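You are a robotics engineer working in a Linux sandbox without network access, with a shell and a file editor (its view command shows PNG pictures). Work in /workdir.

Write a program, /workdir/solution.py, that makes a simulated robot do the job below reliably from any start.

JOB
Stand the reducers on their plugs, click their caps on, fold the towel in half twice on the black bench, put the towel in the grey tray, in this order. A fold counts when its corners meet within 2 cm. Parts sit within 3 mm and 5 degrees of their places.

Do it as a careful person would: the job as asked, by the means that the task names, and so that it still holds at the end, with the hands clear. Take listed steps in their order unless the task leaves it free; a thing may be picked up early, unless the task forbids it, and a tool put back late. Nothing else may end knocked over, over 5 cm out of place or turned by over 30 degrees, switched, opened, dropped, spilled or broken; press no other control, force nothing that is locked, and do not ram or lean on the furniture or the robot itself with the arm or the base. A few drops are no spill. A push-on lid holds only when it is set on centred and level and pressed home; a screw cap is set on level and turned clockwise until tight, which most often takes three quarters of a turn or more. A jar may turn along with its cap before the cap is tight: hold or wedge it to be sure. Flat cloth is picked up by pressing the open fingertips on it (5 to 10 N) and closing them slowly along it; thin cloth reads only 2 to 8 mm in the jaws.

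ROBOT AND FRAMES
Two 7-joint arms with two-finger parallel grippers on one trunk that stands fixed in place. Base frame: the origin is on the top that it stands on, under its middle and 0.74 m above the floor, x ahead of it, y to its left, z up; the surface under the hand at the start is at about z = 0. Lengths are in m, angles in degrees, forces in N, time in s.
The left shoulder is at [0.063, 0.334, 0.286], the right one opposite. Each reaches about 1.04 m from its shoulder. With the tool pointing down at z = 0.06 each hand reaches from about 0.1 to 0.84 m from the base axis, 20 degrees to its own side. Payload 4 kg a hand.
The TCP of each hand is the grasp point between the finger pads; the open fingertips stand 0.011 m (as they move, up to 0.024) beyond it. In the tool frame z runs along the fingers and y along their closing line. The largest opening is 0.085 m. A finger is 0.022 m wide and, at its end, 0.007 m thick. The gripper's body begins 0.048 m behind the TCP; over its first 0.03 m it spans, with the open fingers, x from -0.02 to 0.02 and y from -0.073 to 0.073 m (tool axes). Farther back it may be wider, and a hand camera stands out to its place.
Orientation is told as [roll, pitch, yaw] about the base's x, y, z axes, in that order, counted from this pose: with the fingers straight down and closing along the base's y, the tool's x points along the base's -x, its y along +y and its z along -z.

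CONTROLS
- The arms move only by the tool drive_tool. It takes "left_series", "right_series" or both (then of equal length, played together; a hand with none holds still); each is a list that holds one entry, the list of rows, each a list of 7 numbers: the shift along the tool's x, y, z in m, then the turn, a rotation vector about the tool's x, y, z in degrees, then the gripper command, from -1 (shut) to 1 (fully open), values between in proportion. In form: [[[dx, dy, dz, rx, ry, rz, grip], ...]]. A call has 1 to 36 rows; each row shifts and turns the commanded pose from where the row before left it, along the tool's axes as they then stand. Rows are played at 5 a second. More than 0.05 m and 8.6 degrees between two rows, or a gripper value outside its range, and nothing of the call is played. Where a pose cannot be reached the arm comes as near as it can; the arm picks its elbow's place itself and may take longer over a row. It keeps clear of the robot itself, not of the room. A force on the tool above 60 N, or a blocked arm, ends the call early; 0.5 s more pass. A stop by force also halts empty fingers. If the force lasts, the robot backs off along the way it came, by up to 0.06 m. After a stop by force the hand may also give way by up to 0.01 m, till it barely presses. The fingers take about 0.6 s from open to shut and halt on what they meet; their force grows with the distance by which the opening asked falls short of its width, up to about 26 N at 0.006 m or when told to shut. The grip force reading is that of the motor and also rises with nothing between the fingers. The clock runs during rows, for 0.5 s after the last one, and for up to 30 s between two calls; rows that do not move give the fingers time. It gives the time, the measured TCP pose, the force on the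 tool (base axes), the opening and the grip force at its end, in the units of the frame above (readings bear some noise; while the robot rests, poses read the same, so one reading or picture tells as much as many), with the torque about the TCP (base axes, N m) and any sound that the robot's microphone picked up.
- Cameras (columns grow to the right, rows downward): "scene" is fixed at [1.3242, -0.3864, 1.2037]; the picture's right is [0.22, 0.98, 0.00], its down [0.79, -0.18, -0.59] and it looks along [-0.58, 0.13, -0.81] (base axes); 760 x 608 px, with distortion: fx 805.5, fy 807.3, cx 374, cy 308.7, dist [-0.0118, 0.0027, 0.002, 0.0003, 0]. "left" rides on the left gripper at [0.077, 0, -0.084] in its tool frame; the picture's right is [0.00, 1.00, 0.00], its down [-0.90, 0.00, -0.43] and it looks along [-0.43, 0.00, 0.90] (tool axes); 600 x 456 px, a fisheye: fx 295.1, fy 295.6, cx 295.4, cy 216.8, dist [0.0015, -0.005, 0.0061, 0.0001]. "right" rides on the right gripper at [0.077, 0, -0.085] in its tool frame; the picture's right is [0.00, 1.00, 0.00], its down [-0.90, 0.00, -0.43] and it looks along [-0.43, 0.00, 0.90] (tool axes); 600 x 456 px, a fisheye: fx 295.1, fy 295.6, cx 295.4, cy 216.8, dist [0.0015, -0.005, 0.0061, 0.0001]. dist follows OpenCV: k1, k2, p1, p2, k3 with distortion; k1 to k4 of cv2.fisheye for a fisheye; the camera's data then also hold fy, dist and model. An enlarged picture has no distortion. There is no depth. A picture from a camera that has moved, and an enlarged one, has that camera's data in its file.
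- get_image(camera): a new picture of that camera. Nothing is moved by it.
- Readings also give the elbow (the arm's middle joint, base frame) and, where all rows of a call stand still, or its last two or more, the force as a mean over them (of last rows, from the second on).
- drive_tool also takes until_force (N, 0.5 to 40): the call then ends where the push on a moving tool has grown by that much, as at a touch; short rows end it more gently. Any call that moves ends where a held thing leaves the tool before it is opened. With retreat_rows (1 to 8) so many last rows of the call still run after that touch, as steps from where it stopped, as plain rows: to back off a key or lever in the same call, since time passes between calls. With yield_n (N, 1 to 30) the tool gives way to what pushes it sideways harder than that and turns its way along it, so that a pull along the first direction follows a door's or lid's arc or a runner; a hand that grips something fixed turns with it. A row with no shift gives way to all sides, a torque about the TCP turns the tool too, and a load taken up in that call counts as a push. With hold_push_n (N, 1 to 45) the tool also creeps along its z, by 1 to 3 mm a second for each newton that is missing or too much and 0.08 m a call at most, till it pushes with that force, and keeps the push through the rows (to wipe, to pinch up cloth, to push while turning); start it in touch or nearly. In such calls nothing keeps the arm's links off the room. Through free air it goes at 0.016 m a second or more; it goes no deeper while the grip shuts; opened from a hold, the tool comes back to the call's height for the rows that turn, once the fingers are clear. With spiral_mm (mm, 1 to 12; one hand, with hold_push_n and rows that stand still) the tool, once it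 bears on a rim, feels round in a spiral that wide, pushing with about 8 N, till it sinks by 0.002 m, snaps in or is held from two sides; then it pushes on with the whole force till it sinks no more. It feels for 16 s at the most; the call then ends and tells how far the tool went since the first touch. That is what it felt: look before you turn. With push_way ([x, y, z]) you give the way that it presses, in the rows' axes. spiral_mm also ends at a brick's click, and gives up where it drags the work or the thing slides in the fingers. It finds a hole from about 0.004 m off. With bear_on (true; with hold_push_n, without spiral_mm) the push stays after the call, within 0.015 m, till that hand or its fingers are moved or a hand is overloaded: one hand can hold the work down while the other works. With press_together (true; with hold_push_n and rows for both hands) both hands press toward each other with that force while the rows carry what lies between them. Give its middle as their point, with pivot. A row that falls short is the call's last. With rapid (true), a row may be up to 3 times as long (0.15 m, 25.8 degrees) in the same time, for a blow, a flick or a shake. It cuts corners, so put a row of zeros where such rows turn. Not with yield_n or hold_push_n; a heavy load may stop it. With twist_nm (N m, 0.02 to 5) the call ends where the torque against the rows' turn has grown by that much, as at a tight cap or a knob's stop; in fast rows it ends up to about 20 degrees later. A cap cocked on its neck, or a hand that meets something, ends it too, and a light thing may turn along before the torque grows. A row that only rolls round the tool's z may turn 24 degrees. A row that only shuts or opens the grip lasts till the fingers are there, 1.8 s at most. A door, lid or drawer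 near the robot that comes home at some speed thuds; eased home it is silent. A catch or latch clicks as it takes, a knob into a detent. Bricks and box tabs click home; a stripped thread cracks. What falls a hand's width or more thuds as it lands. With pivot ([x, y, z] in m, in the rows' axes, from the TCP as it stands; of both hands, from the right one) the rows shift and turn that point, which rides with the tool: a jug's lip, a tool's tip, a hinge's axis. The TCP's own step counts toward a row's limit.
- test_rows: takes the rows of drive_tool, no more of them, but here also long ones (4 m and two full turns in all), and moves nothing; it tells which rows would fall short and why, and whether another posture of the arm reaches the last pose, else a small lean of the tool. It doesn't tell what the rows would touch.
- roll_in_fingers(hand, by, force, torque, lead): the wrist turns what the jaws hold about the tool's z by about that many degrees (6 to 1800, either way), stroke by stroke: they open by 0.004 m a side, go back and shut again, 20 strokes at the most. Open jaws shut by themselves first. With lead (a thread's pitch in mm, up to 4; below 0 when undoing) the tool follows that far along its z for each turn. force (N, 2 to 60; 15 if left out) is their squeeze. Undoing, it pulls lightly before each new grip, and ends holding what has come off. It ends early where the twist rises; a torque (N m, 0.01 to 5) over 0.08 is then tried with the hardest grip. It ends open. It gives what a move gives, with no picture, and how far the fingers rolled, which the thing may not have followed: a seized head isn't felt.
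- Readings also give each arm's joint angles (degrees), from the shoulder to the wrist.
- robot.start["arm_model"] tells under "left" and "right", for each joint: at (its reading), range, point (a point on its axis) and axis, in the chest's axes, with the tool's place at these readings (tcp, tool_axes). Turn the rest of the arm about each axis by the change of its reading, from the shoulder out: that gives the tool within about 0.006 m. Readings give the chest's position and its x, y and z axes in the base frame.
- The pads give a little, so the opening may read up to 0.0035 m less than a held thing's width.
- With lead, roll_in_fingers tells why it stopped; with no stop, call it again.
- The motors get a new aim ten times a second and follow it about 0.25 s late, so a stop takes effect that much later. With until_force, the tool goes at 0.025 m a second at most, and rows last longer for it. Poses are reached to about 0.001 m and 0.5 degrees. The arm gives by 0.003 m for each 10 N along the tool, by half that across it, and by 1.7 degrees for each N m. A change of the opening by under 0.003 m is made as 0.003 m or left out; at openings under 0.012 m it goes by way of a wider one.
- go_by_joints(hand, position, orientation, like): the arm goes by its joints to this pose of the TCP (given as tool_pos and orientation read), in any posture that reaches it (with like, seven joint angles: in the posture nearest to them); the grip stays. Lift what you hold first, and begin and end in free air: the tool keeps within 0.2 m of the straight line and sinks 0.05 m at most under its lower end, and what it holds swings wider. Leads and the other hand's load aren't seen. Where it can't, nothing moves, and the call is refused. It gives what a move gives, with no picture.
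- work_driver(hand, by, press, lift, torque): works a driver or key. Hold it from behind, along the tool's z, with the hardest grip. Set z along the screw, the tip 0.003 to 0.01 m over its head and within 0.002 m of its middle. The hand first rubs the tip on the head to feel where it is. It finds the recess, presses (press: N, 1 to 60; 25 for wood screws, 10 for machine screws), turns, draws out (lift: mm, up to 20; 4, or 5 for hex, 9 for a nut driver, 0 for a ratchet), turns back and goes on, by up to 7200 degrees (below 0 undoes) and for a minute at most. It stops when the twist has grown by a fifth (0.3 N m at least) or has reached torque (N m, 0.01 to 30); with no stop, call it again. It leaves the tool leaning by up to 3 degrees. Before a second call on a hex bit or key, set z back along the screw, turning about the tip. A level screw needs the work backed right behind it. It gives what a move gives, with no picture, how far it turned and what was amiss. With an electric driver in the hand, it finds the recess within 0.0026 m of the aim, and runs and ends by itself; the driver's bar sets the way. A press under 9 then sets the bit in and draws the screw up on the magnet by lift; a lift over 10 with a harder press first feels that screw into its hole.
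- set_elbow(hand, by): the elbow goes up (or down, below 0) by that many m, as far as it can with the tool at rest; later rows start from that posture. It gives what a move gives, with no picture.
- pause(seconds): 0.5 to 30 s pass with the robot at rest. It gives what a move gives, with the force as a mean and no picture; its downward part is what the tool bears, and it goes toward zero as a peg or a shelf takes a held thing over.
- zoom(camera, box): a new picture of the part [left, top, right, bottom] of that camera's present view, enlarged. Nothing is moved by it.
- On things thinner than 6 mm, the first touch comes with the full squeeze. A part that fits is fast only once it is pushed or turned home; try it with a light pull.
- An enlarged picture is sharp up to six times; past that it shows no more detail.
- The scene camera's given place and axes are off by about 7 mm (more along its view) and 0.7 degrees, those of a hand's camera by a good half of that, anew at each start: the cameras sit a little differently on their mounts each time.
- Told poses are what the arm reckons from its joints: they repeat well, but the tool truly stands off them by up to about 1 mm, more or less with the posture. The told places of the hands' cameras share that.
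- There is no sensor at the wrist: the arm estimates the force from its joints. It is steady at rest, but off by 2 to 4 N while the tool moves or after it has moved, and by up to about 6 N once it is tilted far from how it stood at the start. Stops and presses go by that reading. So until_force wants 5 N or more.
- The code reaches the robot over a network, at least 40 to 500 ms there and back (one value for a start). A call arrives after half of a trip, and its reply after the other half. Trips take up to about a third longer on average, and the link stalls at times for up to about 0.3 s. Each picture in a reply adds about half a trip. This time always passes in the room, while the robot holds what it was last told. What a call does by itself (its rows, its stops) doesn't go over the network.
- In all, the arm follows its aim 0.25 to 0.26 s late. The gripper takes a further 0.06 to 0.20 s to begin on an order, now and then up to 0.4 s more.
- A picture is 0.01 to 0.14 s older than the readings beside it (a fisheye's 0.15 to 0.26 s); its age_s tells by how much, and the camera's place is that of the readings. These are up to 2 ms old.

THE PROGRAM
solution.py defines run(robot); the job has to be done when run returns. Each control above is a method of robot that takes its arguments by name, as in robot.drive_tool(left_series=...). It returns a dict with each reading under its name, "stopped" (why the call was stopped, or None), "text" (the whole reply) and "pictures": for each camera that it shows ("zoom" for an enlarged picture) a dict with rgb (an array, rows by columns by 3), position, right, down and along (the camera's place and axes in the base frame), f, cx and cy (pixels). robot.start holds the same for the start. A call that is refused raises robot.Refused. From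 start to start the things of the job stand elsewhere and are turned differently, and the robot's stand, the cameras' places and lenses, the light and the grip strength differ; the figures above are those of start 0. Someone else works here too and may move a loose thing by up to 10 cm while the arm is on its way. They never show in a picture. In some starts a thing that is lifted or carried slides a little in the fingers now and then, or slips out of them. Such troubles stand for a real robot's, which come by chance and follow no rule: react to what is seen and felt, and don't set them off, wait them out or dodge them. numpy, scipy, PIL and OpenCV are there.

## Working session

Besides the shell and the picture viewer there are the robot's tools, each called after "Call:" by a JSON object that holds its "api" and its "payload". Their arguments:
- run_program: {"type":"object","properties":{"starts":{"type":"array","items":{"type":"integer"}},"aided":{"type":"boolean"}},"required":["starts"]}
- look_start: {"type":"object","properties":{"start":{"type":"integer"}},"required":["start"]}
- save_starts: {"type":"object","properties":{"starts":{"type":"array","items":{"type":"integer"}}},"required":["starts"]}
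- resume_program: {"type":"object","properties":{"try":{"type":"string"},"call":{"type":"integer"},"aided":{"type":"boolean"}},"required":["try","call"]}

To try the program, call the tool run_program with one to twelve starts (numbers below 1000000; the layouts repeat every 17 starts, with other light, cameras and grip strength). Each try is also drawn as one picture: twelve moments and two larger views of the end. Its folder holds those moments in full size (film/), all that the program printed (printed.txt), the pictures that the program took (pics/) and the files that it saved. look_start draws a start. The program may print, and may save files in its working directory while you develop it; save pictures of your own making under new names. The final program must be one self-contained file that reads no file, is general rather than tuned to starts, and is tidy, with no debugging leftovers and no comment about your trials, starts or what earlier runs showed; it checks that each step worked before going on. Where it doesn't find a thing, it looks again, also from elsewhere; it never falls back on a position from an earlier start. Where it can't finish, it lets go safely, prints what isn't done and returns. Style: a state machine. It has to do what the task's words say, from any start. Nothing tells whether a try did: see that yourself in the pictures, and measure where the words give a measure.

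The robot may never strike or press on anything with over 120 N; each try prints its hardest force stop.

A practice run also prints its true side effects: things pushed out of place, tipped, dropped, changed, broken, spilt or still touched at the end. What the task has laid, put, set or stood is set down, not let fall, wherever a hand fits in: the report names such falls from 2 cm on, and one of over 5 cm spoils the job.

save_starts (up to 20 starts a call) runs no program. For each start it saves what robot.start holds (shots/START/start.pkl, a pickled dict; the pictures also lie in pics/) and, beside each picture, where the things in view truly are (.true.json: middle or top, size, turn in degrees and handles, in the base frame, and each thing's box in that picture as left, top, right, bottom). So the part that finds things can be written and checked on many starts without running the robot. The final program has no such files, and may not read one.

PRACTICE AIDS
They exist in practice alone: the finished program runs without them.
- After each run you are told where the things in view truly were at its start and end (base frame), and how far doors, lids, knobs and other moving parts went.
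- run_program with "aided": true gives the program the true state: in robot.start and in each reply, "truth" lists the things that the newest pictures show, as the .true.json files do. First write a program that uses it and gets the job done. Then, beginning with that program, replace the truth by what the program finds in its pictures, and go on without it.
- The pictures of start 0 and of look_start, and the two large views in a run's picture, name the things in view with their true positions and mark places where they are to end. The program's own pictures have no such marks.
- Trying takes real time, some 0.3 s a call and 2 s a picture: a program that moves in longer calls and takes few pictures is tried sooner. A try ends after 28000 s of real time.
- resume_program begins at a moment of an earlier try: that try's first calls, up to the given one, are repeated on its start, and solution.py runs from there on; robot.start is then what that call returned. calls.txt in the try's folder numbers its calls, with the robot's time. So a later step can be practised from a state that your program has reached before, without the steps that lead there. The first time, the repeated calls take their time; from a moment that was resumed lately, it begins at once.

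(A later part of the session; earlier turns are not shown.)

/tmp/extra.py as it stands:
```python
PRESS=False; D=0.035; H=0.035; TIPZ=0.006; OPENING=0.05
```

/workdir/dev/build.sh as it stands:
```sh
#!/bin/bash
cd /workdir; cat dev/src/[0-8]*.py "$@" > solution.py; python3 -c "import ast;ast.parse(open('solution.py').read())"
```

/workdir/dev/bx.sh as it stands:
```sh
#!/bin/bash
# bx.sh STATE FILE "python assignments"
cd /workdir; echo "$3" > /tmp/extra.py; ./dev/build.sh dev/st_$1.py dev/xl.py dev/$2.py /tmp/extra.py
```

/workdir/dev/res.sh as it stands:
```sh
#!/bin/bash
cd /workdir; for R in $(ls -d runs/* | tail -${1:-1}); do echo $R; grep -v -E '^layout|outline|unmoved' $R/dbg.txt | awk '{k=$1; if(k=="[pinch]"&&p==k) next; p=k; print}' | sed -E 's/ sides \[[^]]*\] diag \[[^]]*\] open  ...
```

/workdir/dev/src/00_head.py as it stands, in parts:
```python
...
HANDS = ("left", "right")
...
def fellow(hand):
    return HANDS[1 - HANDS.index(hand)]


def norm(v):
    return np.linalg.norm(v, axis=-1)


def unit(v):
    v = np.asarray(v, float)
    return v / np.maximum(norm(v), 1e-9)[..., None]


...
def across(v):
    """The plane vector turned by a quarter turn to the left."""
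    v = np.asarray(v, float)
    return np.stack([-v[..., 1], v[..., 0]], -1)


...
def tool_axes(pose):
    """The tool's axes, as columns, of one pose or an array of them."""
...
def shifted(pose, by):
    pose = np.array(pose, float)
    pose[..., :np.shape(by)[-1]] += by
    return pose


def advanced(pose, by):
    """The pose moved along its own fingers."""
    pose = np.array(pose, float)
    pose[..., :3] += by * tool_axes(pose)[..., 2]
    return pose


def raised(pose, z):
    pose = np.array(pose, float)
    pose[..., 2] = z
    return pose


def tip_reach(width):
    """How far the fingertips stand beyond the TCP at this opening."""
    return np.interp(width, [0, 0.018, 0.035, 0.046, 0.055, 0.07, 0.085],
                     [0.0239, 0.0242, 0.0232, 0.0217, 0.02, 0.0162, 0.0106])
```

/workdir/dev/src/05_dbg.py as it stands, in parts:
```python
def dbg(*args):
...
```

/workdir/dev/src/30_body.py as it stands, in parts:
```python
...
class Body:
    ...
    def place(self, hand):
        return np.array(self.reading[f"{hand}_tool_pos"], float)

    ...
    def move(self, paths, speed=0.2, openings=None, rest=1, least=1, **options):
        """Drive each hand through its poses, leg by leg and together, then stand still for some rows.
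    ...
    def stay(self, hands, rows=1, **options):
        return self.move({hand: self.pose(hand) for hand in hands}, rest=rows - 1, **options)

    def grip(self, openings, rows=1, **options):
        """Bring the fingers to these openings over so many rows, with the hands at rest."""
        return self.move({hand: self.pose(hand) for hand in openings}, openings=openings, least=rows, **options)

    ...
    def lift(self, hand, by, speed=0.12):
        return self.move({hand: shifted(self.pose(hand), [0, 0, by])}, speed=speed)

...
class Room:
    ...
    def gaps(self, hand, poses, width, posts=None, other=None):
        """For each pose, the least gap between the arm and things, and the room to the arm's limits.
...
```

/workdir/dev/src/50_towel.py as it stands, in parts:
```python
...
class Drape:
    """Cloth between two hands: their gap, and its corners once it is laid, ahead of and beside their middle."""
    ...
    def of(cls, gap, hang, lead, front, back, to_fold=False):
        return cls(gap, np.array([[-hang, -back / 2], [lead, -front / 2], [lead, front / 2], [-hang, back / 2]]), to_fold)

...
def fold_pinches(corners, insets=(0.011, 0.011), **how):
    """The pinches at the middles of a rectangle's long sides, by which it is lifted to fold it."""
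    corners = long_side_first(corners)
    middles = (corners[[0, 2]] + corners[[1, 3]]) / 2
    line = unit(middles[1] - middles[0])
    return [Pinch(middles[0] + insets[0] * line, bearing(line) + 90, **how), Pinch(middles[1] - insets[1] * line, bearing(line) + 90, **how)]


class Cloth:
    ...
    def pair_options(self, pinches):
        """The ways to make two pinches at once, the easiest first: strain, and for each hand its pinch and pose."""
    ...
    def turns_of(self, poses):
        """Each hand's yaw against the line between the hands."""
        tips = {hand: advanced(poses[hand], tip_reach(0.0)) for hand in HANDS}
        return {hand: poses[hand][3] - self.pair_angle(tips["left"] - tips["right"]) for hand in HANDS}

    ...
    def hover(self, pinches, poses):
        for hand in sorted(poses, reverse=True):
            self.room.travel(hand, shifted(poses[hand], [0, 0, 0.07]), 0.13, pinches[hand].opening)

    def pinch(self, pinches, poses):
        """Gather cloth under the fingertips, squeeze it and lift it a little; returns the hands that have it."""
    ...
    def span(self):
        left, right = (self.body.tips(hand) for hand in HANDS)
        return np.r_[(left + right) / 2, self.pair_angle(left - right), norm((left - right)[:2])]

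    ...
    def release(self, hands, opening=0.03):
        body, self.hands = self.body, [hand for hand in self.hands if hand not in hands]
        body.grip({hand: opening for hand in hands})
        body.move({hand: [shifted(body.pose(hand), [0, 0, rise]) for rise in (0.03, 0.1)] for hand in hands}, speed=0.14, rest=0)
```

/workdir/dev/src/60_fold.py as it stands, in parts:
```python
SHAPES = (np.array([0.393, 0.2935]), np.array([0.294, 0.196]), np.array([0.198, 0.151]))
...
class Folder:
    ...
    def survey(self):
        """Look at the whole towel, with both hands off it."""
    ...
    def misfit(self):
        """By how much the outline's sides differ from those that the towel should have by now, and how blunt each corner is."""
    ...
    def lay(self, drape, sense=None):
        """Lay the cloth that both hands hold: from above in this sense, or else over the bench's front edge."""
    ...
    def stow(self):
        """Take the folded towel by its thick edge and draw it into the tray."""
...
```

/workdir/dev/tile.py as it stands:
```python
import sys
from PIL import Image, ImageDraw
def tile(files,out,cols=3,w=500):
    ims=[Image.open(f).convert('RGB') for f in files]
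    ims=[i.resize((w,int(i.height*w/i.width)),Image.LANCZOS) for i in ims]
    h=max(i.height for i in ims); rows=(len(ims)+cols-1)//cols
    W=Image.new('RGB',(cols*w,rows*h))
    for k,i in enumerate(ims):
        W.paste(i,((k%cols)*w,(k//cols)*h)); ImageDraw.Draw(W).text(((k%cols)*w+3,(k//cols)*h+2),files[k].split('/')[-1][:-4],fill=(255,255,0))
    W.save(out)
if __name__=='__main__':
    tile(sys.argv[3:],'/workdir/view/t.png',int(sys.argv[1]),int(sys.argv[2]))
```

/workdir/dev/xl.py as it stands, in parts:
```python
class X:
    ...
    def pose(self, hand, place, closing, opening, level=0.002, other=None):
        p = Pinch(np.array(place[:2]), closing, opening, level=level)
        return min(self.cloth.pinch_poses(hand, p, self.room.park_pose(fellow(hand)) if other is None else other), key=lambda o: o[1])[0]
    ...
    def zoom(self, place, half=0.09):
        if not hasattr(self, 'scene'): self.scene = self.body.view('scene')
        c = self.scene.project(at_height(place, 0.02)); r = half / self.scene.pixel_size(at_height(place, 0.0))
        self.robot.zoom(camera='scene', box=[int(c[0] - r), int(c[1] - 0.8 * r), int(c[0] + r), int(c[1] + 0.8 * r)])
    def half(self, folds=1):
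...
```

View /workdir/view/t.png

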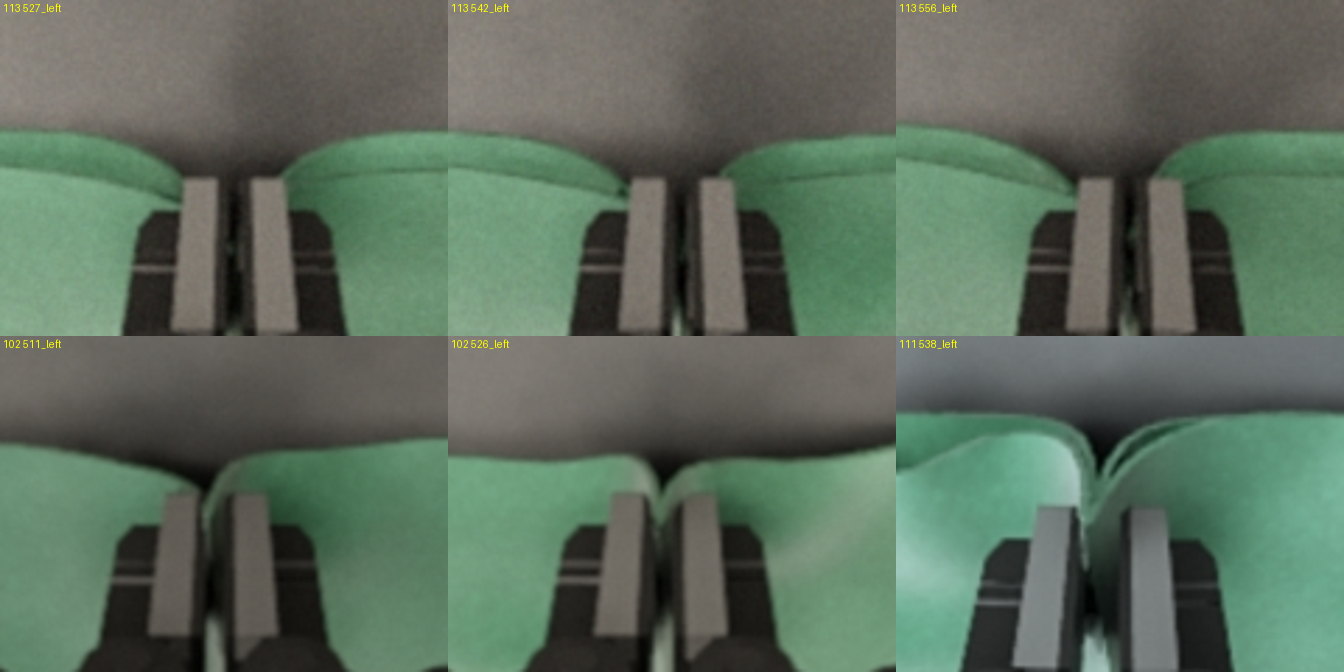

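```bash
cd /workdir; cat > dev/x18.py <<'E'
INSET, OPENING, GATHERED, FORCE, RISE, LAY, STOW, LEAD = 0.024, 0.053, 0.01, 6.0, 0.0015, False, False, 0.022
def moved(x, what, c0, along):
    t = [t for t in x.robot.get_image(camera='scene')['truth'] if t['name'] == 'towel'][0]; c = np.array(t['own_corners'])
    dbg('   ', what, 'along', ((c - c0)[:, :2] @ along * 1e3).round().astype(int), 'across', ((c - c0)[:, :2] @ across(along) * 1e3).round().astype(int), 'z', (c[:, 2] * 1e3).astype(int), 'top', t['top_z'] * 1e3, [x.body.width(h) * 1e3 for h in HANDS])
def run(robot):
    x = X(robot); f, cloth, body = x.f, x.cloth, x.body
    corners = x.half(); c0 = x.corners(); along = unit(c0[1, :2] - c0[0, :2])
    pinches = fold_pinches(corners, (0.01, INSET), opening=0.053, gathered=0.01, rise=0.0015)
    pinches[1].opening, pinches[1].gathered, pinches[1].force, pinches[1].rise = OPENING, GATHERED, FORCE, RISE
    strain, shared, poses = cloth.pair_options(pinches)[0]
    closed = next(h for h in HANDS if shared[h] is pinches[0]); h = fellow(closed)
    cloth.hover(shared, poses)
    cloth.pinch(shared, {closed: poses[closed]}); moved(x, 'closed', c0, along)
    def see(what):
        robot.zoom(camera=h, box=[215, 190, 375, 310]); moved(x, what, c0, along)
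    b = body; P = {h: poses[h]}
    b.move({h: shifted(P[h], [0, 0, 0.018])}); b.move(P, speed=0.06); b.stay(P, 4, hold_push_n=FORCE)
    for g in (0.028, GATHERED):
        b.grip({h: g}, rows=3, hold_push_n=FORCE, rest=0); see('g%.0f' % (g * 1e3))
    b.move({h: shifted(b.pose(h), [0, 0, RISE])}, rest=0)
    b.grip({h: 0.0}, rest=1); see('shut')
    b.lift(h, 0.012); see('up')
    b.move({k: shifted(b.pose(k), [0, 0, 0.04]) for k in HANDS}, speed=0.06); see('up2')
    cloth.hands = list(HANDS); cloth.turns = cloth.turns_of({h: body.pose(h) for h in HANDS})
    if LAY:
        length, width = SHAPES[1]
        drape = Drape.of(norm(pinches[0].place - pinches[1].place) - 0.002, length / 2 - LEAD, LEAD, width, width)
        f.lay(drape); cloth.release(HANDS, 0.04); f.folds = 2
        f.survey(); f.misfit()
    if STOW:
        f.stow(); f.survey(); f.misfit(); x.zoom(x.corners().mean(0), 0.06)
E
./dev/bx.sh 082_start113 x18 ""
```

```text
(no output)
```

Call:
{"api": "resume_program", "payload": {"try": "082_start113", "call": 463, "aided": true}}

```text
start 113: the program ran to its end; ended at 745 s after 33 calls; force stops 0; side effects: glass cloth is still touched; picture: runs/086_start113/film.png
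truly, at the start (base frame, m): large reducer middle [0.718, -0.266, 0.023], turned -178.0 degrees; large reducer middle [0.658, -0.332, 0.023], turned 124.0 degrees; large reducer middle [0.396, -0.272, 0.023], turned 32.0 degrees; small reducer middle [0.737, -0.41, 0.02], turned -36.0 degrees; small reducer middle [0.765, -0.474, 0.02], turned -149.0 degrees; small reducer middle [0.603, -0.24, 0.02], turned 108.0 degrees; red dust cap middle [0.475, -0.116, 0.006], turned -170.0 degrees; red dust cap middle [0.558, -0.182, 0.006], turned -144.0 degrees; red dust cap middle [0.467, -0.222, 0.006], turned 101.0 degrees; yellow dust cap middle [0.665, -0.175, 0.006], turned 113.0 degrees; yellow dust cap middle [0.471, -0.02, 0.006], turned -111.0 degrees; yellow dust cap middle [0.571, -0.087, 0.006], turned 61.0 degrees; towel middle [0.303, -0.138, 0.022], its own corners [[0.373, -0.204, 0.001], [0.292, -0.221, 0.001], [0.263, -0.143, 0.025], [0.309, -0.012, 0.001]], 26% lying open; black bench top [0.305, -0.26, 0.0], turned 135.0 degrees; towel tray top [0.151, 0.117, 0.004], turned 134.0 degrees; fittings leaflet middle [0.408, -0.551, 0.133], turned 130.0 degrees
truly, at the end (base frame, m): large reducer middle [0.558, -0.468, 0.035], turned -177.0 degrees; large reducer middle [0.505, -0.415, 0.035], turned 113.0 degrees; large reducer middle [0.611, -0.521, 0.035], turned 25.0 degrees; small reducer middle [0.609, -0.417, 0.032], turned 7.0 degrees; small reducer middle [0.662, -0.469, 0.032], turned -136.0 degrees; small reducer middle [0.556, -0.364, 0.032], turned 148.0 degrees; red dust cap middle [0.611, -0.521, 0.054], turned -172.0 degrees; red dust cap middle [0.558, -0.468, 0.054], turned -168.0 degrees; red dust cap middle [0.505, -0.415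, 0.054], turned 97.0 degrees; yellow dust cap middle [0.556, -0.364, 0.049], turned 110.0 degrees; yellow dust cap middle [0.662, -0.469, 0.049], turned -115.0 degrees; yellow dust cap middle [0.609, -0.417, 0.049], turned 57.0 degrees; towel middle [0.407, -0.114, 0.019], its own corners [[0.348, 0.012, 0.016], [0.539, -0.073, 0.007], [0.546, -0.078, 0.001], [0.349, 0.012, 0.001]], 38% lying open; black bench top [0.305, -0.26, 0.0], turned 135.0 degrees; towel tray top [0.151, 0.117, 0.004], turned 134.0 degrees; grey tray middle [0.151, 0.117, 0.013], turned 134.0 degrees
```

```bash
cd /workdir; ./dev/res.sh 1; python3 dev/tile.py 3 440 $(ls runs/$(ls runs | tail -1)/pics/*zoom.png)
```

```text
runs/086_start113
  shape 1 sides [1.4 4.1 8.3 3.4] skew 670 stray 1.9 blunt [3.2 -2.0 7.2 6.1] [[231 -144] [500 -267] [587 -087] [311 039]]
    [start] [[313 030 016] [577 -088 008] [584 -093 001] [316 030 001]] top 016 MAX 298 298
  pressed r [370 -197 022 65.6 -100 100] [-200 -1.0 5.4]
  pinched [right] [2.9]
    closed along [2 -1 -2 2] across [-15 -18 -18 -14] z [17 8 1 1] top 31.0 [52.7 2.9]
    g28 along [20 -12 -12 19] across [-2 -9 -10 -3] z [16 8 1 1] top 30.0 [25.6 2.9]
    g10 along [21 -20 -19 19] across [0 -4 -3 -1] z [16 7 1 1] top 30.0 [10.8 2.9]
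    shut along [22 -25 -21 20] across [0 -3 -4 -1] z [16 7 1 1] top 30.0 [4.0 2.9]
    up along [21 -26 -23 19] across [-1 -3 -3 -1] z [16 8 1 1] top 35.0 [3.6 2.9]
    up2 along [39 -41 -41 37] across [-2 -2 -2 -3] z [16 6 1 1] top 73.0 [3.6 2.9]
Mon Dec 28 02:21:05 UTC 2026
```

View /workdir/view/t.png

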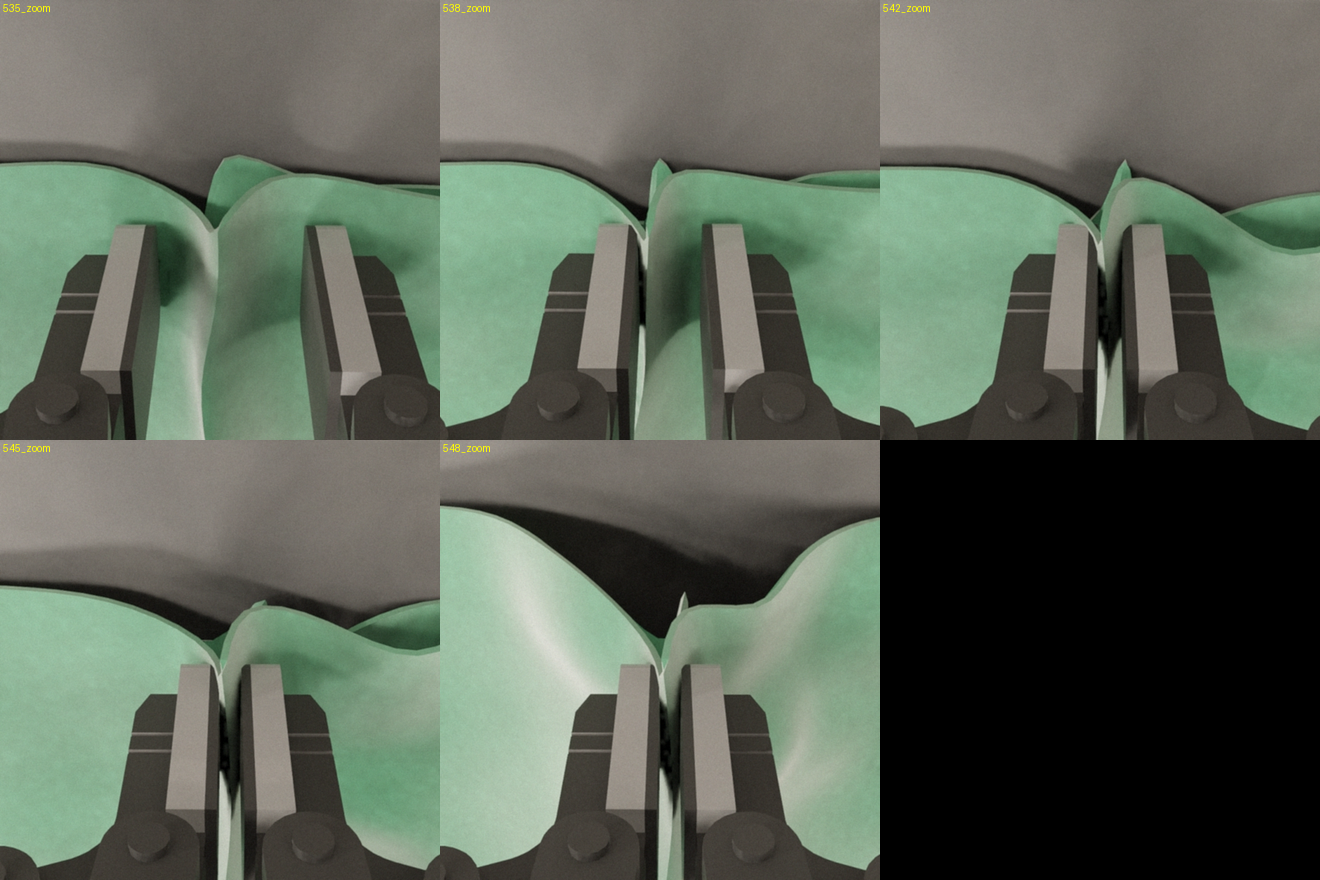

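```bash
cd /workdir; sed -n '/^50[3-9] /,/^513 /p' runs/082_start102/calls.txt | cut -c1-100; cat > dev/x19.py <<'E'
def moved(x, what, c0, along):
    t = [t for t in x.robot.get_image(camera='scene')['truth'] if t['name'] == 'towel'][0]; c = np.array(t['own_corners'])
    dbg('   ', what, 'along', ((c - c0)[:, :2] @ along * 1e3).round().astype(int), 'across', ((c - c0)[:, :2] @ across(along) * 1e3).round().astype(int), 'z', (c[:, 2] * 1e3).astype(int), 'top', t['top_z'] * 1e3, [x.body.width(h) * 1e3 for h in HANDS])
def run(robot):
    x = X(robot); f, cloth, body = x.f, x.cloth, x.body
    c0 = x.corners(); along = unit(c0[1, :2] - c0[0, :2]); h = 'left'; b = body
    def see(what):
        robot.zoom(camera=h, box=[175, 130, 415, 310]); moved(x, what, c0, along)
    see('now')
    for z in (0.02, 0.02, 0.04):
        b.move({k: shifted(b.pose(k), [0, 0, z]) for k in HANDS}, speed=0.06); see('up')
    cloth.hands = list(HANDS); cloth.turns = cloth.turns_of({h: body.pose(h) for h in HANDS})
    length, width = SHAPES[1]
    drape = Drape.of(cloth.span()[4] - 0.002, length / 2 - 0.022, 0.022, width, width)
    f.lay(drape); cloth.release(HANDS, 0.04); f.folds = 2
    f.survey(); f.misfit()
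    f.stow(); f.survey(); f.misfit(); x.zoom(x.corners().mean(0), 0.06)
E
./dev/bx.sh 082_start102 x19 ""
```

```text
503 862.9 s drive_tool
504 864.2 s drive_tool
505 865.8 s drive_tool
506 867.9 s drive_tool
507 868.8 s drive_tool
508 874.6 s drive_tool
509 876.0 s drive_tool
510 876.9 s drive_tool
511 877.2 s get_image
512 877.6 s test_rows
513 882.8 s drive_tool
```

```bash
cd /workdir; grep -n -E "get_image" runs/082_start102/calls.txt | awk '{print $1,$2}' | sed 's/^[0-9]*://' | awk '$1>380 && $1<520' | tr '\n' ';'; echo; grep "^==" runs/082_start102/dbg.txt | tail -22 | tr '\n' ' '; head -3 runs/082_start102/calls.txt; ls runs/082_start102/pics | grep png | awk -F_ '$1>380' | tr '\n' ' '; echo;  grep -E "get_image" runs/082_start113/calls.txt | awk '$1>440 && $1<600 {print $1,$2}' | tr '\n' ';'
```

```text
381 628.0;384 635.6;385 636.2;391 643.6;392 643.9;395 652.0;397 659.4;402 670.0;403 670.6;420 706.6;422 712.3;423 712.8;426 720.2;427 720.8;435 745.0;436 745.3;439 751.4;442 760.8;447 772.3;448 772.8;452 784.9;460 799.4;469 810.6;483 832.5;497 855.0;511 877.2;514 883.0;516 889.5;
== study 1094 (1873) == smooth 1102 (1881) == study 1139 (1917) == lay_by_edge 1145 (1922) == study 1181 (1984) == lay_by_edge 1188 (1991) == study 1224 (2049) == lay_by_edge 1231 (2056) == study 1276 (2128) == smooth 1284 (2136) == study 1320 (2179) == lay_by_edge 1326 (2185) == study 1363 (2248) == smooth 1370 (2255) == study 1406 (2297) == fold 1412 (2304) == study 1450 (2377) == fold 1458 (2384) == study 1509 (2509) == stow 1517 (2515) == study 1556 (2585) == finish 1564 (2591) 1 6.5 s drive_tool
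2 12.1 s drive_tool
3 12.3 s get_image
381_right.png 387_left.png 388_right.png 391_scene.png 393_scene.png 398_right.png 399_scene.png 402_left.png 403_right.png 409_left.png 410_right.png 413_scene.png 415_scene.png 420_right.png 421_scene.png 424_left.png 425_right.png 431_left.png 432_right.png 435_scene.png 437_scene.png 442_right.png 443_scene.png 461_scene.png 463_right.png 464_scene.png 467_left.png 468_right.png 476_left.png 477_right.png 481_scene.png 484_scene.png 489_right.png 490_scene.png 494_right.png 502_right.png 511_left.png 526_left.png 540_left.png 555_left.png 558_scene.png 560_scene.png 565_right.png 566_scene.png 568_right.png 574_right.png 577_scene.png 580_left.png 581_scene.png 583_left.png 591_left.png 594_scene.png 596_scene.png 600_right.png 601_scene.png 603_right.png 609_right.png 612_scene.png 614_scene.png 619_right.png 620_scene.png 637_scene.png 639_right.png 640_scene.png 643_left.png 644_right.png 652_left.png 653_right.png 656_scene.png 658_scene.png 663_right.png 664_scene.png 681_scene.png 683_right.png 684_scene.png 687_left.png 688_right.png 696_left.png 697_right.png 700_scene.png 702_scene.png 707_right.png 708_scene.png 711_left.png 712_right.png 718_left.png 719_right.png 722_scene.png 724_scene.png 729_right.png 730_scene.png 733_left.png 734_right.png 742_left.png 743_right.png 746_scene.png 748_scene.png 753_right.png 754_scene.png 771_scene.png 773_right.png 774_scene.png 777_left.png 778_right.png 784_left.png 785_right.png 788_scene.png 790_scene.png 795_right.png 796_scene.png 813_scene.png 815_right.png 816_scene.png 819_left.png 820_right.png 828_left.png 829_right.png 832_scene.png 835_scene.png 840_right.png 841_scene.png 845_right.png 853_right.png 862_left.png 865_scene.png 867_scene.png 872_right.png 873_scene.png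 875_right.png 878_left.png 886_left.png 888_scene.png 894_right.png 895_scene.png 
442 671.0;443 671.4;451 681.1;452 681.3;455 687.9;458 696.9;463 707.7;464 708.1;468 719.5;476 733.4;485 743.7;499 761.0;513 782.4;527 803.0;541 826.0;551 845.2;552 845.6;555 854.1;556 854.5;562 861.1;563 861.3;566 869.5;568 876.8;573 887.2;574 887.6;577 897.4;578 897.9;586 910.8;587 911.0;590 917.0;592 924.2;597 934.7;598 935.2;
```

Call:
{"api": "resume_program", "payload": {"try": "082_start102", "call": 469, "aided": true}}

```text
start 102: the program ran to its end; ended at 893 s after 48 calls; force stops 0; side effects: none; picture: runs/087_start102/film.png
truly, at the start (base frame, m): large reducer middle [0.805, -0.401, 0.023], turned -83.0 degrees; large reducer middle [0.718, -0.228, 0.023], turned -55.0 degrees; large reducer middle [0.387, -0.254, 0.023], turned -158.0 degrees; small reducer middle [0.684, -0.306, 0.02], turned 96.0 degrees; small reducer middle [0.812, -0.285, 0.02], turned -21.0 degrees; small reducer middle [0.52, 0.029, 0.02], turned -91.0 degrees; red dust cap middle [0.512, -0.146, 0.006], turned -63.0 degrees; red dust cap middle [0.616, -0.102, 0.006], turned 61.0 degrees; red dust cap middle [0.555, -0.222, 0.006], turned 106.0 degrees; yellow dust cap middle [0.495, -0.305, 0.006], turned 42.0 degrees; yellow dust cap middle [0.421, 0.016, 0.006], turned 32.0 degrees; yellow dust cap middle [0.446, 0.079, 0.006], turned 170.0 degrees; towel middle [0.345, -0.087, 0.021], its own corners [[0.435, -0.16, 0.01], [0.35, -0.189, 0.001], [0.306, -0.098, 0.023], [0.37, 0.016, 0.001]], 27% lying open; black bench top [0.341, -0.225, 0.0], turned 135.0 degrees; towel tray top [0.153, 0.121, 0.004], turned 139.0 degrees; fittings leaflet middle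 [0.32, -0.529, 0.133], turned 127.0 degrees
truly, at the end (base frame, m): large reducer middle [0.647, -0.485, 0.035], turned -92.0 degrees; large reducer middle [0.54, -0.379, 0.035], turned -62.0 degrees; large reducer middle [0.594, -0.432, 0.035], turned -153.0 degrees; small reducer middle [0.592, -0.328, 0.032], turned 93.0 degrees; small reducer middle [0.697, -0.435, 0.032], turned -19.0 degrees; small reducer middle [0.645, -0.382, 0.032], turned -97.0 degrees; red dust cap middle [0.594, -0.432, 0.054], turned -66.0 degrees; red dust cap middle [0.647, -0.485, 0.054], turned 61.0 degrees; red dust cap middle [0.54, -0.379, 0.054], turned 125.0 degrees; yellow dust cap middle [0.592, -0.328, 0.049], turned 91.0 degrees; yellow dust cap middle [0.645, -0.382, 0.049], turned 5.0 degrees; yellow dust cap middle [0.697, -0.435, 0.049], turned 167.0 degrees; towel middle [0.158, 0.099, 0.014], its own corners [[0.262, 0.172, 0.014], [0.259, 0.173, 0.012], [0.267, 0.047, 0.028], [0.259, 0.036, 0.038]], 33% lying open; black bench top [0.341, -0.225, 0.0], turned 135.0 degrees; towel tray top [0.153, 0.121, 0.004], turned 139.0 degrees; grey tray middle [0.153, 0.121, 0.013], turned 139.0 degrees
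```

```bash
cd /workdir; ./dev/res.sh 1; python3 dev/tile.py 3 440 $(ls runs/$(ls runs | tail -1)/pics/*zoom.png)
```

```text
runs/087_start102
    now along [0 0 0 0] across [0 0 0 0] z [10 1 1 7] top 35.0 [2.4 2.8]
    up along [5 -6 -4 5] across [0 1 1 1] z [12 1 1 8] top 56.0 [2.4 2.8]
    up along [17 -12 -11 16] across [0 2 2 1] z [11 1 1 7] top 75.0 [2.4 2.8]
    up along [51 -46 -46 49] across [-1 4 4 7] z [8 1 1 2] top 113.0 [2.4 2.8]
  lay 6.5 [450 -067 217.0] 161
  via [448 -094 143 64.3 161] [0]
  carried [636 074 156 127.0 160] miss [-564 -288 687 -032 -456] [2.4 2.8] None
    [hang] [[592 151 025] [593 143 034] [622 065 -033] [679 057 -044]] top 175 MAX 145 128
  carried [452 -066 009 126.8 159] miss [1.4 732 700 -189 -1.8] [2.4 2.8] None
    [laid] [[497 087 007] [482 076 005] [605 046 000] [616 037 009]] top 030 MAX 140 140
    [survey] [[499 087 008] [483 078 005] [605 047 -001] [616 038 008]] top 032 MAX 139 139
  shape 2 sides [-12.5 132.2 108.8 -15.9] skew 156.6 stray 31.4 blunt [3.2 5.9 131.2 241] [[378 003] [487 -148] [758 -066] [488 081]]
  stow [19.6 114.0 116.8] left [441 -066 029 305.7 000 000] [101 165 014 229.5]
  pressed l [441 -067 024 305.7 -100 -200] [-500 600 5.7]
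  pinched [left] [2.4]
    [pinch] [[499 088 007] [485 081 005] [602 047 -001] [614 038 008]] top 026 MAX 136 136
  drawn [288 006 039 229.4 -100 -200] miss [144 166 -200] 2.4 None
    [lined] [[429 066 009] [415 072 007] [470 -034 001] [472 -049 009]] top 030 MAX 134 134
  drawn [104 159 037 229.4 10.4 14.0] miss [711 336 204] 2.4 None
    [survey] [[262 172 014] [259 173 012] [267 047 028] [259 036 038]] top 038 MAX 139 137
  shape 2 sides [90.0 -30.1 19.8 143.0] skew 120.4 stray 42.8 blunt [100.0 531 4.3 19.0] [[262 -097] [242 190] [139 253] [021 071]]
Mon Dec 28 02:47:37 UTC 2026
```

View /workdir/view/t.png

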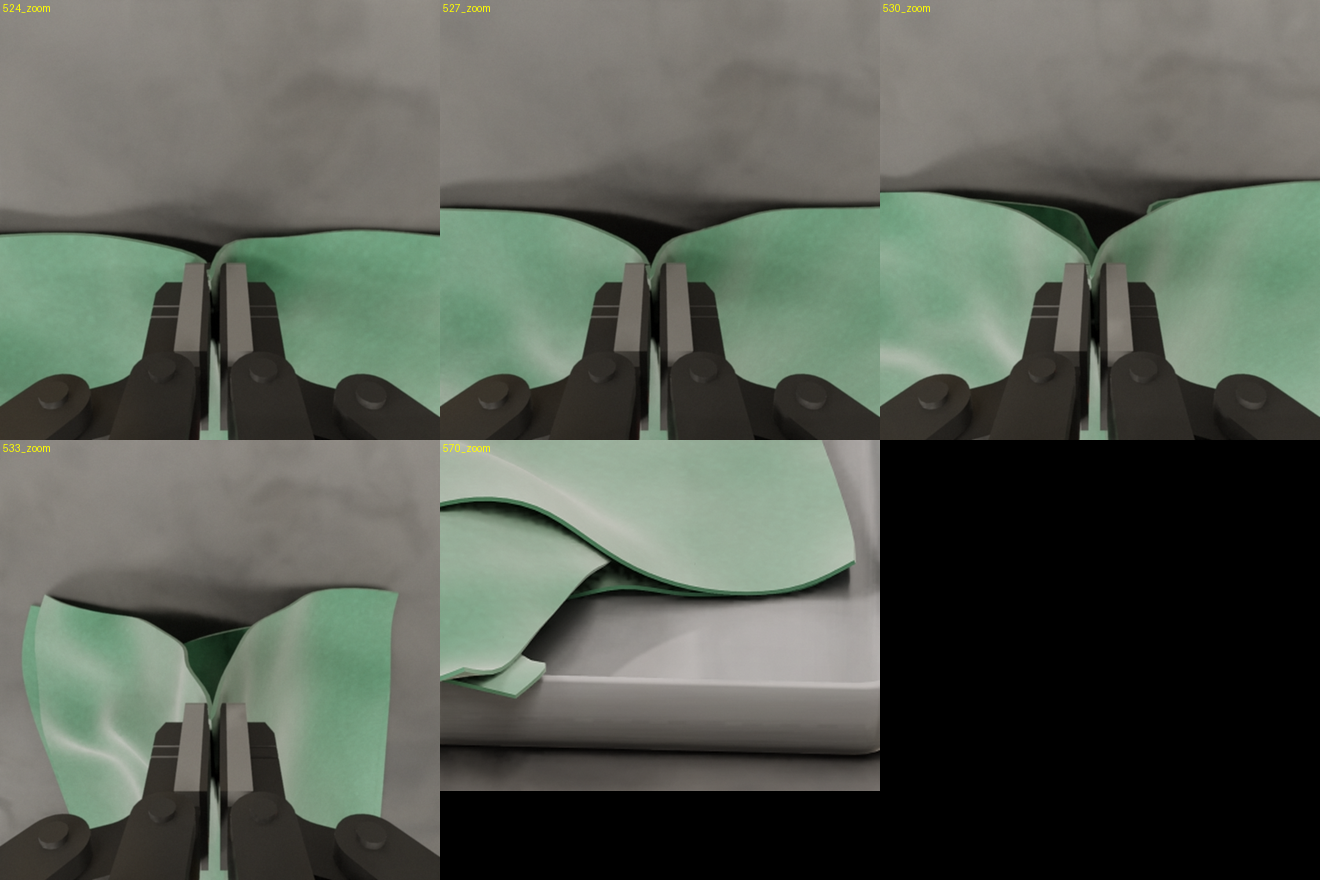

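```bash
cd /workdir; for R in runs/07[0-9]* runs/08[01]*; do n=$(wc -l < $R/dbg.txt 2>/dev/null); if [ "$n" -lt 45 ]; then echo "## $R"; grep -E "pinched|\[hang\]|\[survey\]|along|  to |force" $R/dbg.txt | sed -E 's/ sides \[[^]]*\] diag \[[^]]*\] open [0-9.]*//; s/0\.([0-9]{3})/\1/g' | cut -c1-130 | head -20; fi; done
```

```text
## runs/070_start0
    [survey] [[326 071 009] [606 -001 007] [610 -010 001] [331 071 001]] top 013 MAX 295 295
  pinched [left right] [13.5 4.8]
    [hang] [[572 141 038] [589 158 019] [668 049 -061] [634 050 -032]] top 171 MAX 166 135
    [survey] [[477 083 001] [499 094 001] [626 050 016] [587 058 008]] top 027 MAX 153 153
## runs/071_start0
  pinched [left right] [4.8 3.9]
    [hang] [[568 146 037] [591 161 036] [594 129 -002] [585 152 037]] top 178 MAX 50 32
    [survey] [[479 080 002] [484 083 011] [527 085 001] [483 078 009]] top 025 MAX 48 48
## runs/072_start0
  pinched [left right] [85.2 3.9]
    [hang] [[351 052 008] [576 006 007] [590 -007 001] [353 051 001]] top 047 MAX 246 246
    [survey] [[350 -002 008] [506 090 004] [625 054 -008] [354 -001 001]] top 041 MAX 281 281
## runs/073_start0
  pinched [left right] [2.7 3.6]
    [hang] [[575 146 033] [588 156 031] [687 012 -056] [649 031 -046]] top 177 MAX 196 175
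    [survey] [[490 094 001] [502 089 007] [682 -002 -002] [629 049 -026]] top 034 MAX 215 215
## runs/074_start0
  pinched [right] [3.9]
    first along [3 -2 -3 3] across [-20 -20 -19 -19] top 48.0 [51.9 3.9]
  pinched [left] [2.7]
    second along [20 -18 -18 20] across [-7 -10 -8 -7] top 48.0 [2.7 3.9]
    [hang] [[572 145 024] [592 160 029] [655 080 -046] [578 044 001]] top 168 MAX 127 117
    [survey] [[488 093 001] [503 084 002] [611 056 011] [605 062 013]] top 034 MAX 129 128
## runs/075_start0
  pinched [right] [3.9]
    first along [7 -1 -2 5] across [-30 -33 -31 -29] top 46.0 [80.1 3.9]
  pinched [left] [4.8]
    second along [38 -35 -16 34] across [-8 -15 -21 -8] top 51.0 [4.8 3.9]
    [hang] [[572 141 033] [601 150 033] [604 126 -005] [590 150 036]] top 176 MAX 52 35
    [survey] [[479 077 001] [489 077 012] [526 089 001] [481 076 008]] top 029 MAX 49 49
## runs/076_start0
  pinched [right] [4.8]
    g28 along [15 -13 -12 11] across [-5 -10 -8 -7] top 33.0 [25.5 3.9] 2.9
    g16 along [20 -19 -18 16] across [-2 -5 -4 -3] top 33.0 [15.3 3.9] 3.4
    g10 along [20 -20 -19 16] across [-2 -5 -3 -3] top 33.0 [9.6 3.9] 3.1
    g6 along [21 -20 -19 16] across [-1 -5 -3 -3] top 33.0 [5.7 3.9] 3.2
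    g0 along [21 -20 -19 17] across [-1 -5 -3 -3] top 33.0 [4.8 3.9] 3.2
    up along [22 -16 -20 18] across [-1 -8 -2 -2] top 41.0 [4.8 3.9] 9.7
    up along [27 -20 -25 22] across [-3 -10 -4 -5] top 53.0 [4.8 3.9] 21.6
    up along [36 -31 -35 31] across [-6 -11 -5 -7] top 72.0 [4.8 3.9] 42.2
## runs/077_start0
  pinched [right] [3.6]
    first along [1 -1 -1 1] across [-15 -17 -15 -15] top 32.0 [51.9 3.6]
  pinched [left] [4.8]
    second along [21 -20 -20 17] across [-1 -4 -1 -3] top 34.0 [4.8 3.6]
    [hang] [[562 145 028] [594 165 029] [577 152 023] [577 151 028]] top 173 MAX 38 38
    [survey] [[488 095 001] [493 095 011] [493 096 007] [494 096 005]] top 017 MAX 11 6
## runs/078_start0
  pinched [right] [2.4]
    first along [0 1 -1 -1] across [-16 -26 -23 -16] top 34.0 [51.9 2.4]
  pinched [left] [2.7]
    second along [18 -20 -3 5] across [-2 -13 -21 -11] top 37.0 [2.7 2.4]
    [hang] [[567 144 029] [589 153 029] [681 008 -062] [645 035 -052]] top 174 MAX 199 177
    [survey] [[486 095 001] [500 089 008] [673 010 019] [633 041 -038]] top 032 MAX 206 205
## runs/079_start0
    first along [2 -1 -2 1] across [-14 -23 -22 -14] top 39.0 [51.9 2.7]
    second along [26 -23 -7 25] across [4 -12 -18 3] top 39.0 [7.2 2.7]
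    [hang] [[559 162 041] [603 169 034] [585 132 -001] [576 164 039]] top 177 MAX 58 45
    [survey] [[475 097 001] [499 098 013] [533 101 001] [494 100 012]] top 026 MAX 58 58
## runs/080_start0
    first along [3 0 0 2] across [-19 -12 -11 -18] top 37.0 [51.9 6.0]
    second along [25 -25 -19 24] across [-7 -3 -2 -7] top 39.0 [8.4 6.0]
    [hang] [[555 153 033] [596 175 041] [568 159 028] [568 157 031]] top 178 MAX 47 47
    [survey] [[465 103 002] [468 100 011] [469 104 008] [470 104 006]] top 017 MAX 10 5
## runs/081_start0
```

```bash
cd /workdir; cat > dev/x20.py <<'E'
H, START, LEAN, ZIP, TIPZ, INSET, CIN, PITCH, LAY, STOW, LEAD = 0.012, 0.065, 30.0, 0.008, 0.004, 0.02, 0.008, 0.0, True, False, 0.022
def moved(x, what, c0, along):
    t = [t for t in x.robot.get_image(camera='scene')['truth'] if t['name'] == 'towel'][0]; c = np.array(t['own_corners'])
    dbg('   ', what, 'along', ((c - c0)[:, :2] @ along * 1e3).round().astype(int), 'across', ((c - c0)[:, :2] @ across(along) * 1e3).round().astype(int), 'z', (c[:, 2] * 1e3).astype(int), 'top', t['top_z'] * 1e3, [x.body.width(h) * 1e3 for h in HANDS], x.body.reading['stopped'])
def tip_pose(place, z, yaw, lean, opening):
    return advanced(np.r_[place[:2], z + 0.011 * np.sin(np.radians(abs(lean))), yaw, lean, 0.0], -tip_reach(opening))
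def run(robot):
    x = X(robot); f, cloth, body = x.f, x.cloth, x.body; b = body
    corners = x.half(); c0 = x.corners(); along = unit(c0[1, :2] - c0[0, :2])
    pinches = fold_pinches(corners, (CIN, INSET), opening=0.053, gathered=0.01, rise=0.0015)
    strain, shared, poses = cloth.pair_options(pinches)[0]
    closed = next(h for h in HANDS if shared[h] is pinches[0]); h = fellow(closed)
    out = unit(pinches[1].place - pinches[0].place); yaw = poses[h][3]
    sign = np.sign(-tool_axes(np.r_[0, 0, 0, yaw, 10, 0])[:2, 2] @ out)
    def see(what):
        robot.zoom(camera=h, box=[175, 130, 415, 330]); moved(x, what, c0, along); x.zoom(pinches[1].place - 0.07 * out, 0.12)
    cloth.hover(shared, poses)
    cloth.pinch(shared, {closed: poses[closed]})
    tips = b.tips(closed); p = b.pose(closed)
    b.move({closed: advanced(np.r_[tips[:2], tips[2] + H, p[3], p[4] + sign * PITCH, p[5]], -tip_reach(0))}, speed=0.06)
    see('closed')
    a = pinches[0].place + START * out
    first = tip_pose(a, TIPZ, yaw, sign * LEAN, 0.04)
    dbg('gap', x.room.gaps(h, np.array([first, shifted(first, [0, 0, 0.04])]), 0.04))
    b.move({h: [shifted(first, [*(0.04 * out), 0.055]), shifted(first, [0, 0, 0.04]), first]}, openings={h: 0.04}, speed=0.1)
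    b.move({h: tip_pose(a, TIPZ, yaw, sign * LEAN, ZIP)}, openings={h: ZIP}, least=4)
    see('straddle')
    L = norm(pinches[1].place - a)
    path = [tip_pose(a + s * L * out, TIPZ, yaw, sign * LEAN * (1 - s), ZIP) for s in np.linspace(0, 1, 9)[1:]]
    b.move({h: path[:4]}, speed=0.05); see('half')
    b.move({h: path[4:]}, speed=0.05); see('end')
    b.grip({h: 0.0}, rest=1); b.move({h: raised(b.pose(h), b.pose(closed)[2])}); see('shut')
    cloth.hands = list(HANDS); cloth.turns = cloth.turns_of({h: body.pose(h) for h in HANDS})
    if LAY:
        length, width = SHAPES[1]
        drape = Drape.of(cloth.span()[4] - 0.002, length / 2 - LEAD, LEAD, width, width)
        f.lay(drape); cloth.release(HANDS, 0.04); f.folds = 2
        f.survey(); f.misfit()
    if STOW:
        f.stow(); f.survey(); f.misfit(); x.zoom(x.corners().mean(0), 0.06)
E
./dev/bx.sh 082_start113 x20 ""
```

```text
(no output)
```

Call:
{"api": "resume_program", "payload": {"try": "082_start113", "call": 463, "aided": true}}

```text
start 113: the program ran to its end; ended at 768 s after 47 calls; force stops 0; side effects: none; picture: runs/088_start113/film.png
truly, at the start (base frame, m): large reducer middle [0.718, -0.266, 0.023], turned -178.0 degrees; large reducer middle [0.658, -0.332, 0.023], turned 124.0 degrees; large reducer middle [0.396, -0.272, 0.023], turned 32.0 degrees; small reducer middle [0.737, -0.41, 0.02], turned -36.0 degrees; small reducer middle [0.765, -0.474, 0.02], turned -149.0 degrees; small reducer middle [0.603, -0.24, 0.02], turned 108.0 degrees; red dust cap middle [0.475, -0.116, 0.006], turned -170.0 degrees; red dust cap middle [0.558, -0.182, 0.006], turned -144.0 degrees; red dust cap middle [0.467, -0.222, 0.006], turned 101.0 degrees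; yellow dust cap middle [0.665, -0.175, 0.006], turned 113.0 degrees; yellow dust cap middle [0.471, -0.02, 0.006], turned -111.0 degrees; yellow dust cap middle [0.571, -0.087, 0.006], turned 61.0 degrees; towel middle [0.303, -0.138, 0.022], its own corners [[0.373, -0.204, 0.001], [0.292, -0.221, 0.001], [0.263, -0.143, 0.025], [0.309, -0.012, 0.001]], 26% lying open; black bench top [0.305, -0.26, 0.0], turned 135.0 degrees; towel tray top [0.151, 0.117, 0.004], turned 134.0 degrees; fittings leaflet middle [0.408, -0.551, 0.133], turned 130.0 degrees
truly, at the end (base frame, m): large reducer middle [0.558, -0.468, 0.035], turned -177.0 degrees; large reducer middle [0.505, -0.415, 0.035], turned 113.0 degrees; large reducer middle [0.611, -0.521, 0.035], turned 25.0 degrees; small reducer middle [0.609, -0.417, 0.032], turned 7.0 degrees; small reducer middle [0.662, -0.469, 0.032], turned -136.0 degrees; small reducer middle [0.556, -0.364, 0.032], turned 148.0 degrees; red dust cap middle [0.611, -0.521, 0.054], turned -172.0 degrees; red dust cap middle [0.558, -0.468, 0.054], turned -168.0 degrees; red dust cap middle [0.505, -0.415, 0.054], turned 97.0 degrees; yellow dust cap middle [0.556, -0.364, 0.049], turned 110.0 degrees; yellow dust cap middle [0.662, -0.469, 0.049], turned -115.0 degrees; yellow dust cap middle [0.609, -0.417, 0.049], turned 57.0 degrees; towel middle [0.458, -0.1, 0.005], its own corners [[0.443, 0.013, 0.001], [0.461, 0.016, 0.005], [0.471, 0.016, 0.005], [0.474, 0.009, 0.003]], 26% lying open; black bench top [0.305, -0.26, 0.0], turned 135.0 degrees; towel tray top [0.151, 0.117, 0.004], turned 134.0 degrees; fittings leaflet middle [0.408, -0.551, 0.133], turned 130.0 degrees
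```

```bash
cd /workdir; ./dev/res.sh 1; python3 dev/tile.py 4 400 $(ls runs/$(ls runs | tail -1)/pics/*zoom.png)
```

```text
runs/088_start113
  shape 1 sides [1.4 4.2 8.3 3.4] skew 611 stray 1.9 blunt [3.2 -2.0 7.2 6.1] [[231 -144] [500 -267] [587 -087] [311 039]]
    [start] [[313 030 016] [577 -088 008] [584 -093 001] [316 030 001]] top 016 MAX 298 298
  pressed r [369 -198 022 65.1 -300 000] [-900 700 5.6]
  pinched [right] [2.3]
    closed along [3 -2 -2 2] across [-19 -21 -22 -17] z [17 8 1 1] top 45.0 [52.7 2.3] None
gap [[-002 000] [084 094]]
    straddle along [24 -15 -15 21] across [-27 -28 -30 -23] z [17 8 1 1] top 45.0 [7.2 2.3] None
    half along [35 -37 -40 31] across [11 13 8 1] z [11 6 1 1] top 52.0 [6.8 2.3] None
    end along [50 -37 -41 34] across [32 31 20 9] z [8 4 1 1] top 54.0 [7.2 2.3] None
    shut along [62 -45 -47 37] across [38 35 23 11] z [6 6 1 1] top 72.0 [3.6 2.3] None
  lay 11.5 [435 -146 209.2] 149
  via [406 -120 129 66.9 149] [0]
  carried [667 -014 151 114.1 148] miss [-995 2.7 -3.6 -5.1 -273] [3.6 2.0] None
    [hang] [[597 105 066] [654 130 071] [632 113 046] [620 092 044]] top 201 MAX 62 62
  carried [437 -149 010 116.8 150] miss [1.9 -3.0 2.3 -2.4 1.6] [3.6 2.0] None
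    [laid] [[443 013 001] [463 019 003] [472 015 005] [475 009 003]] top 058 MAX 32 32
    [survey] [[443 013 001] [461 016 005] [471 016 005] [474 009 003]] top 026 MAX 31 31
  shape 2 sides [-3.4 4.2 2.3 7.0] skew -17.4 stray 2.5 blunt [-4.0 15.7 4.4 15.5] [[340 -067] [446 -230] [572 -140] [466 030]]
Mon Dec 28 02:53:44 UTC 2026
```

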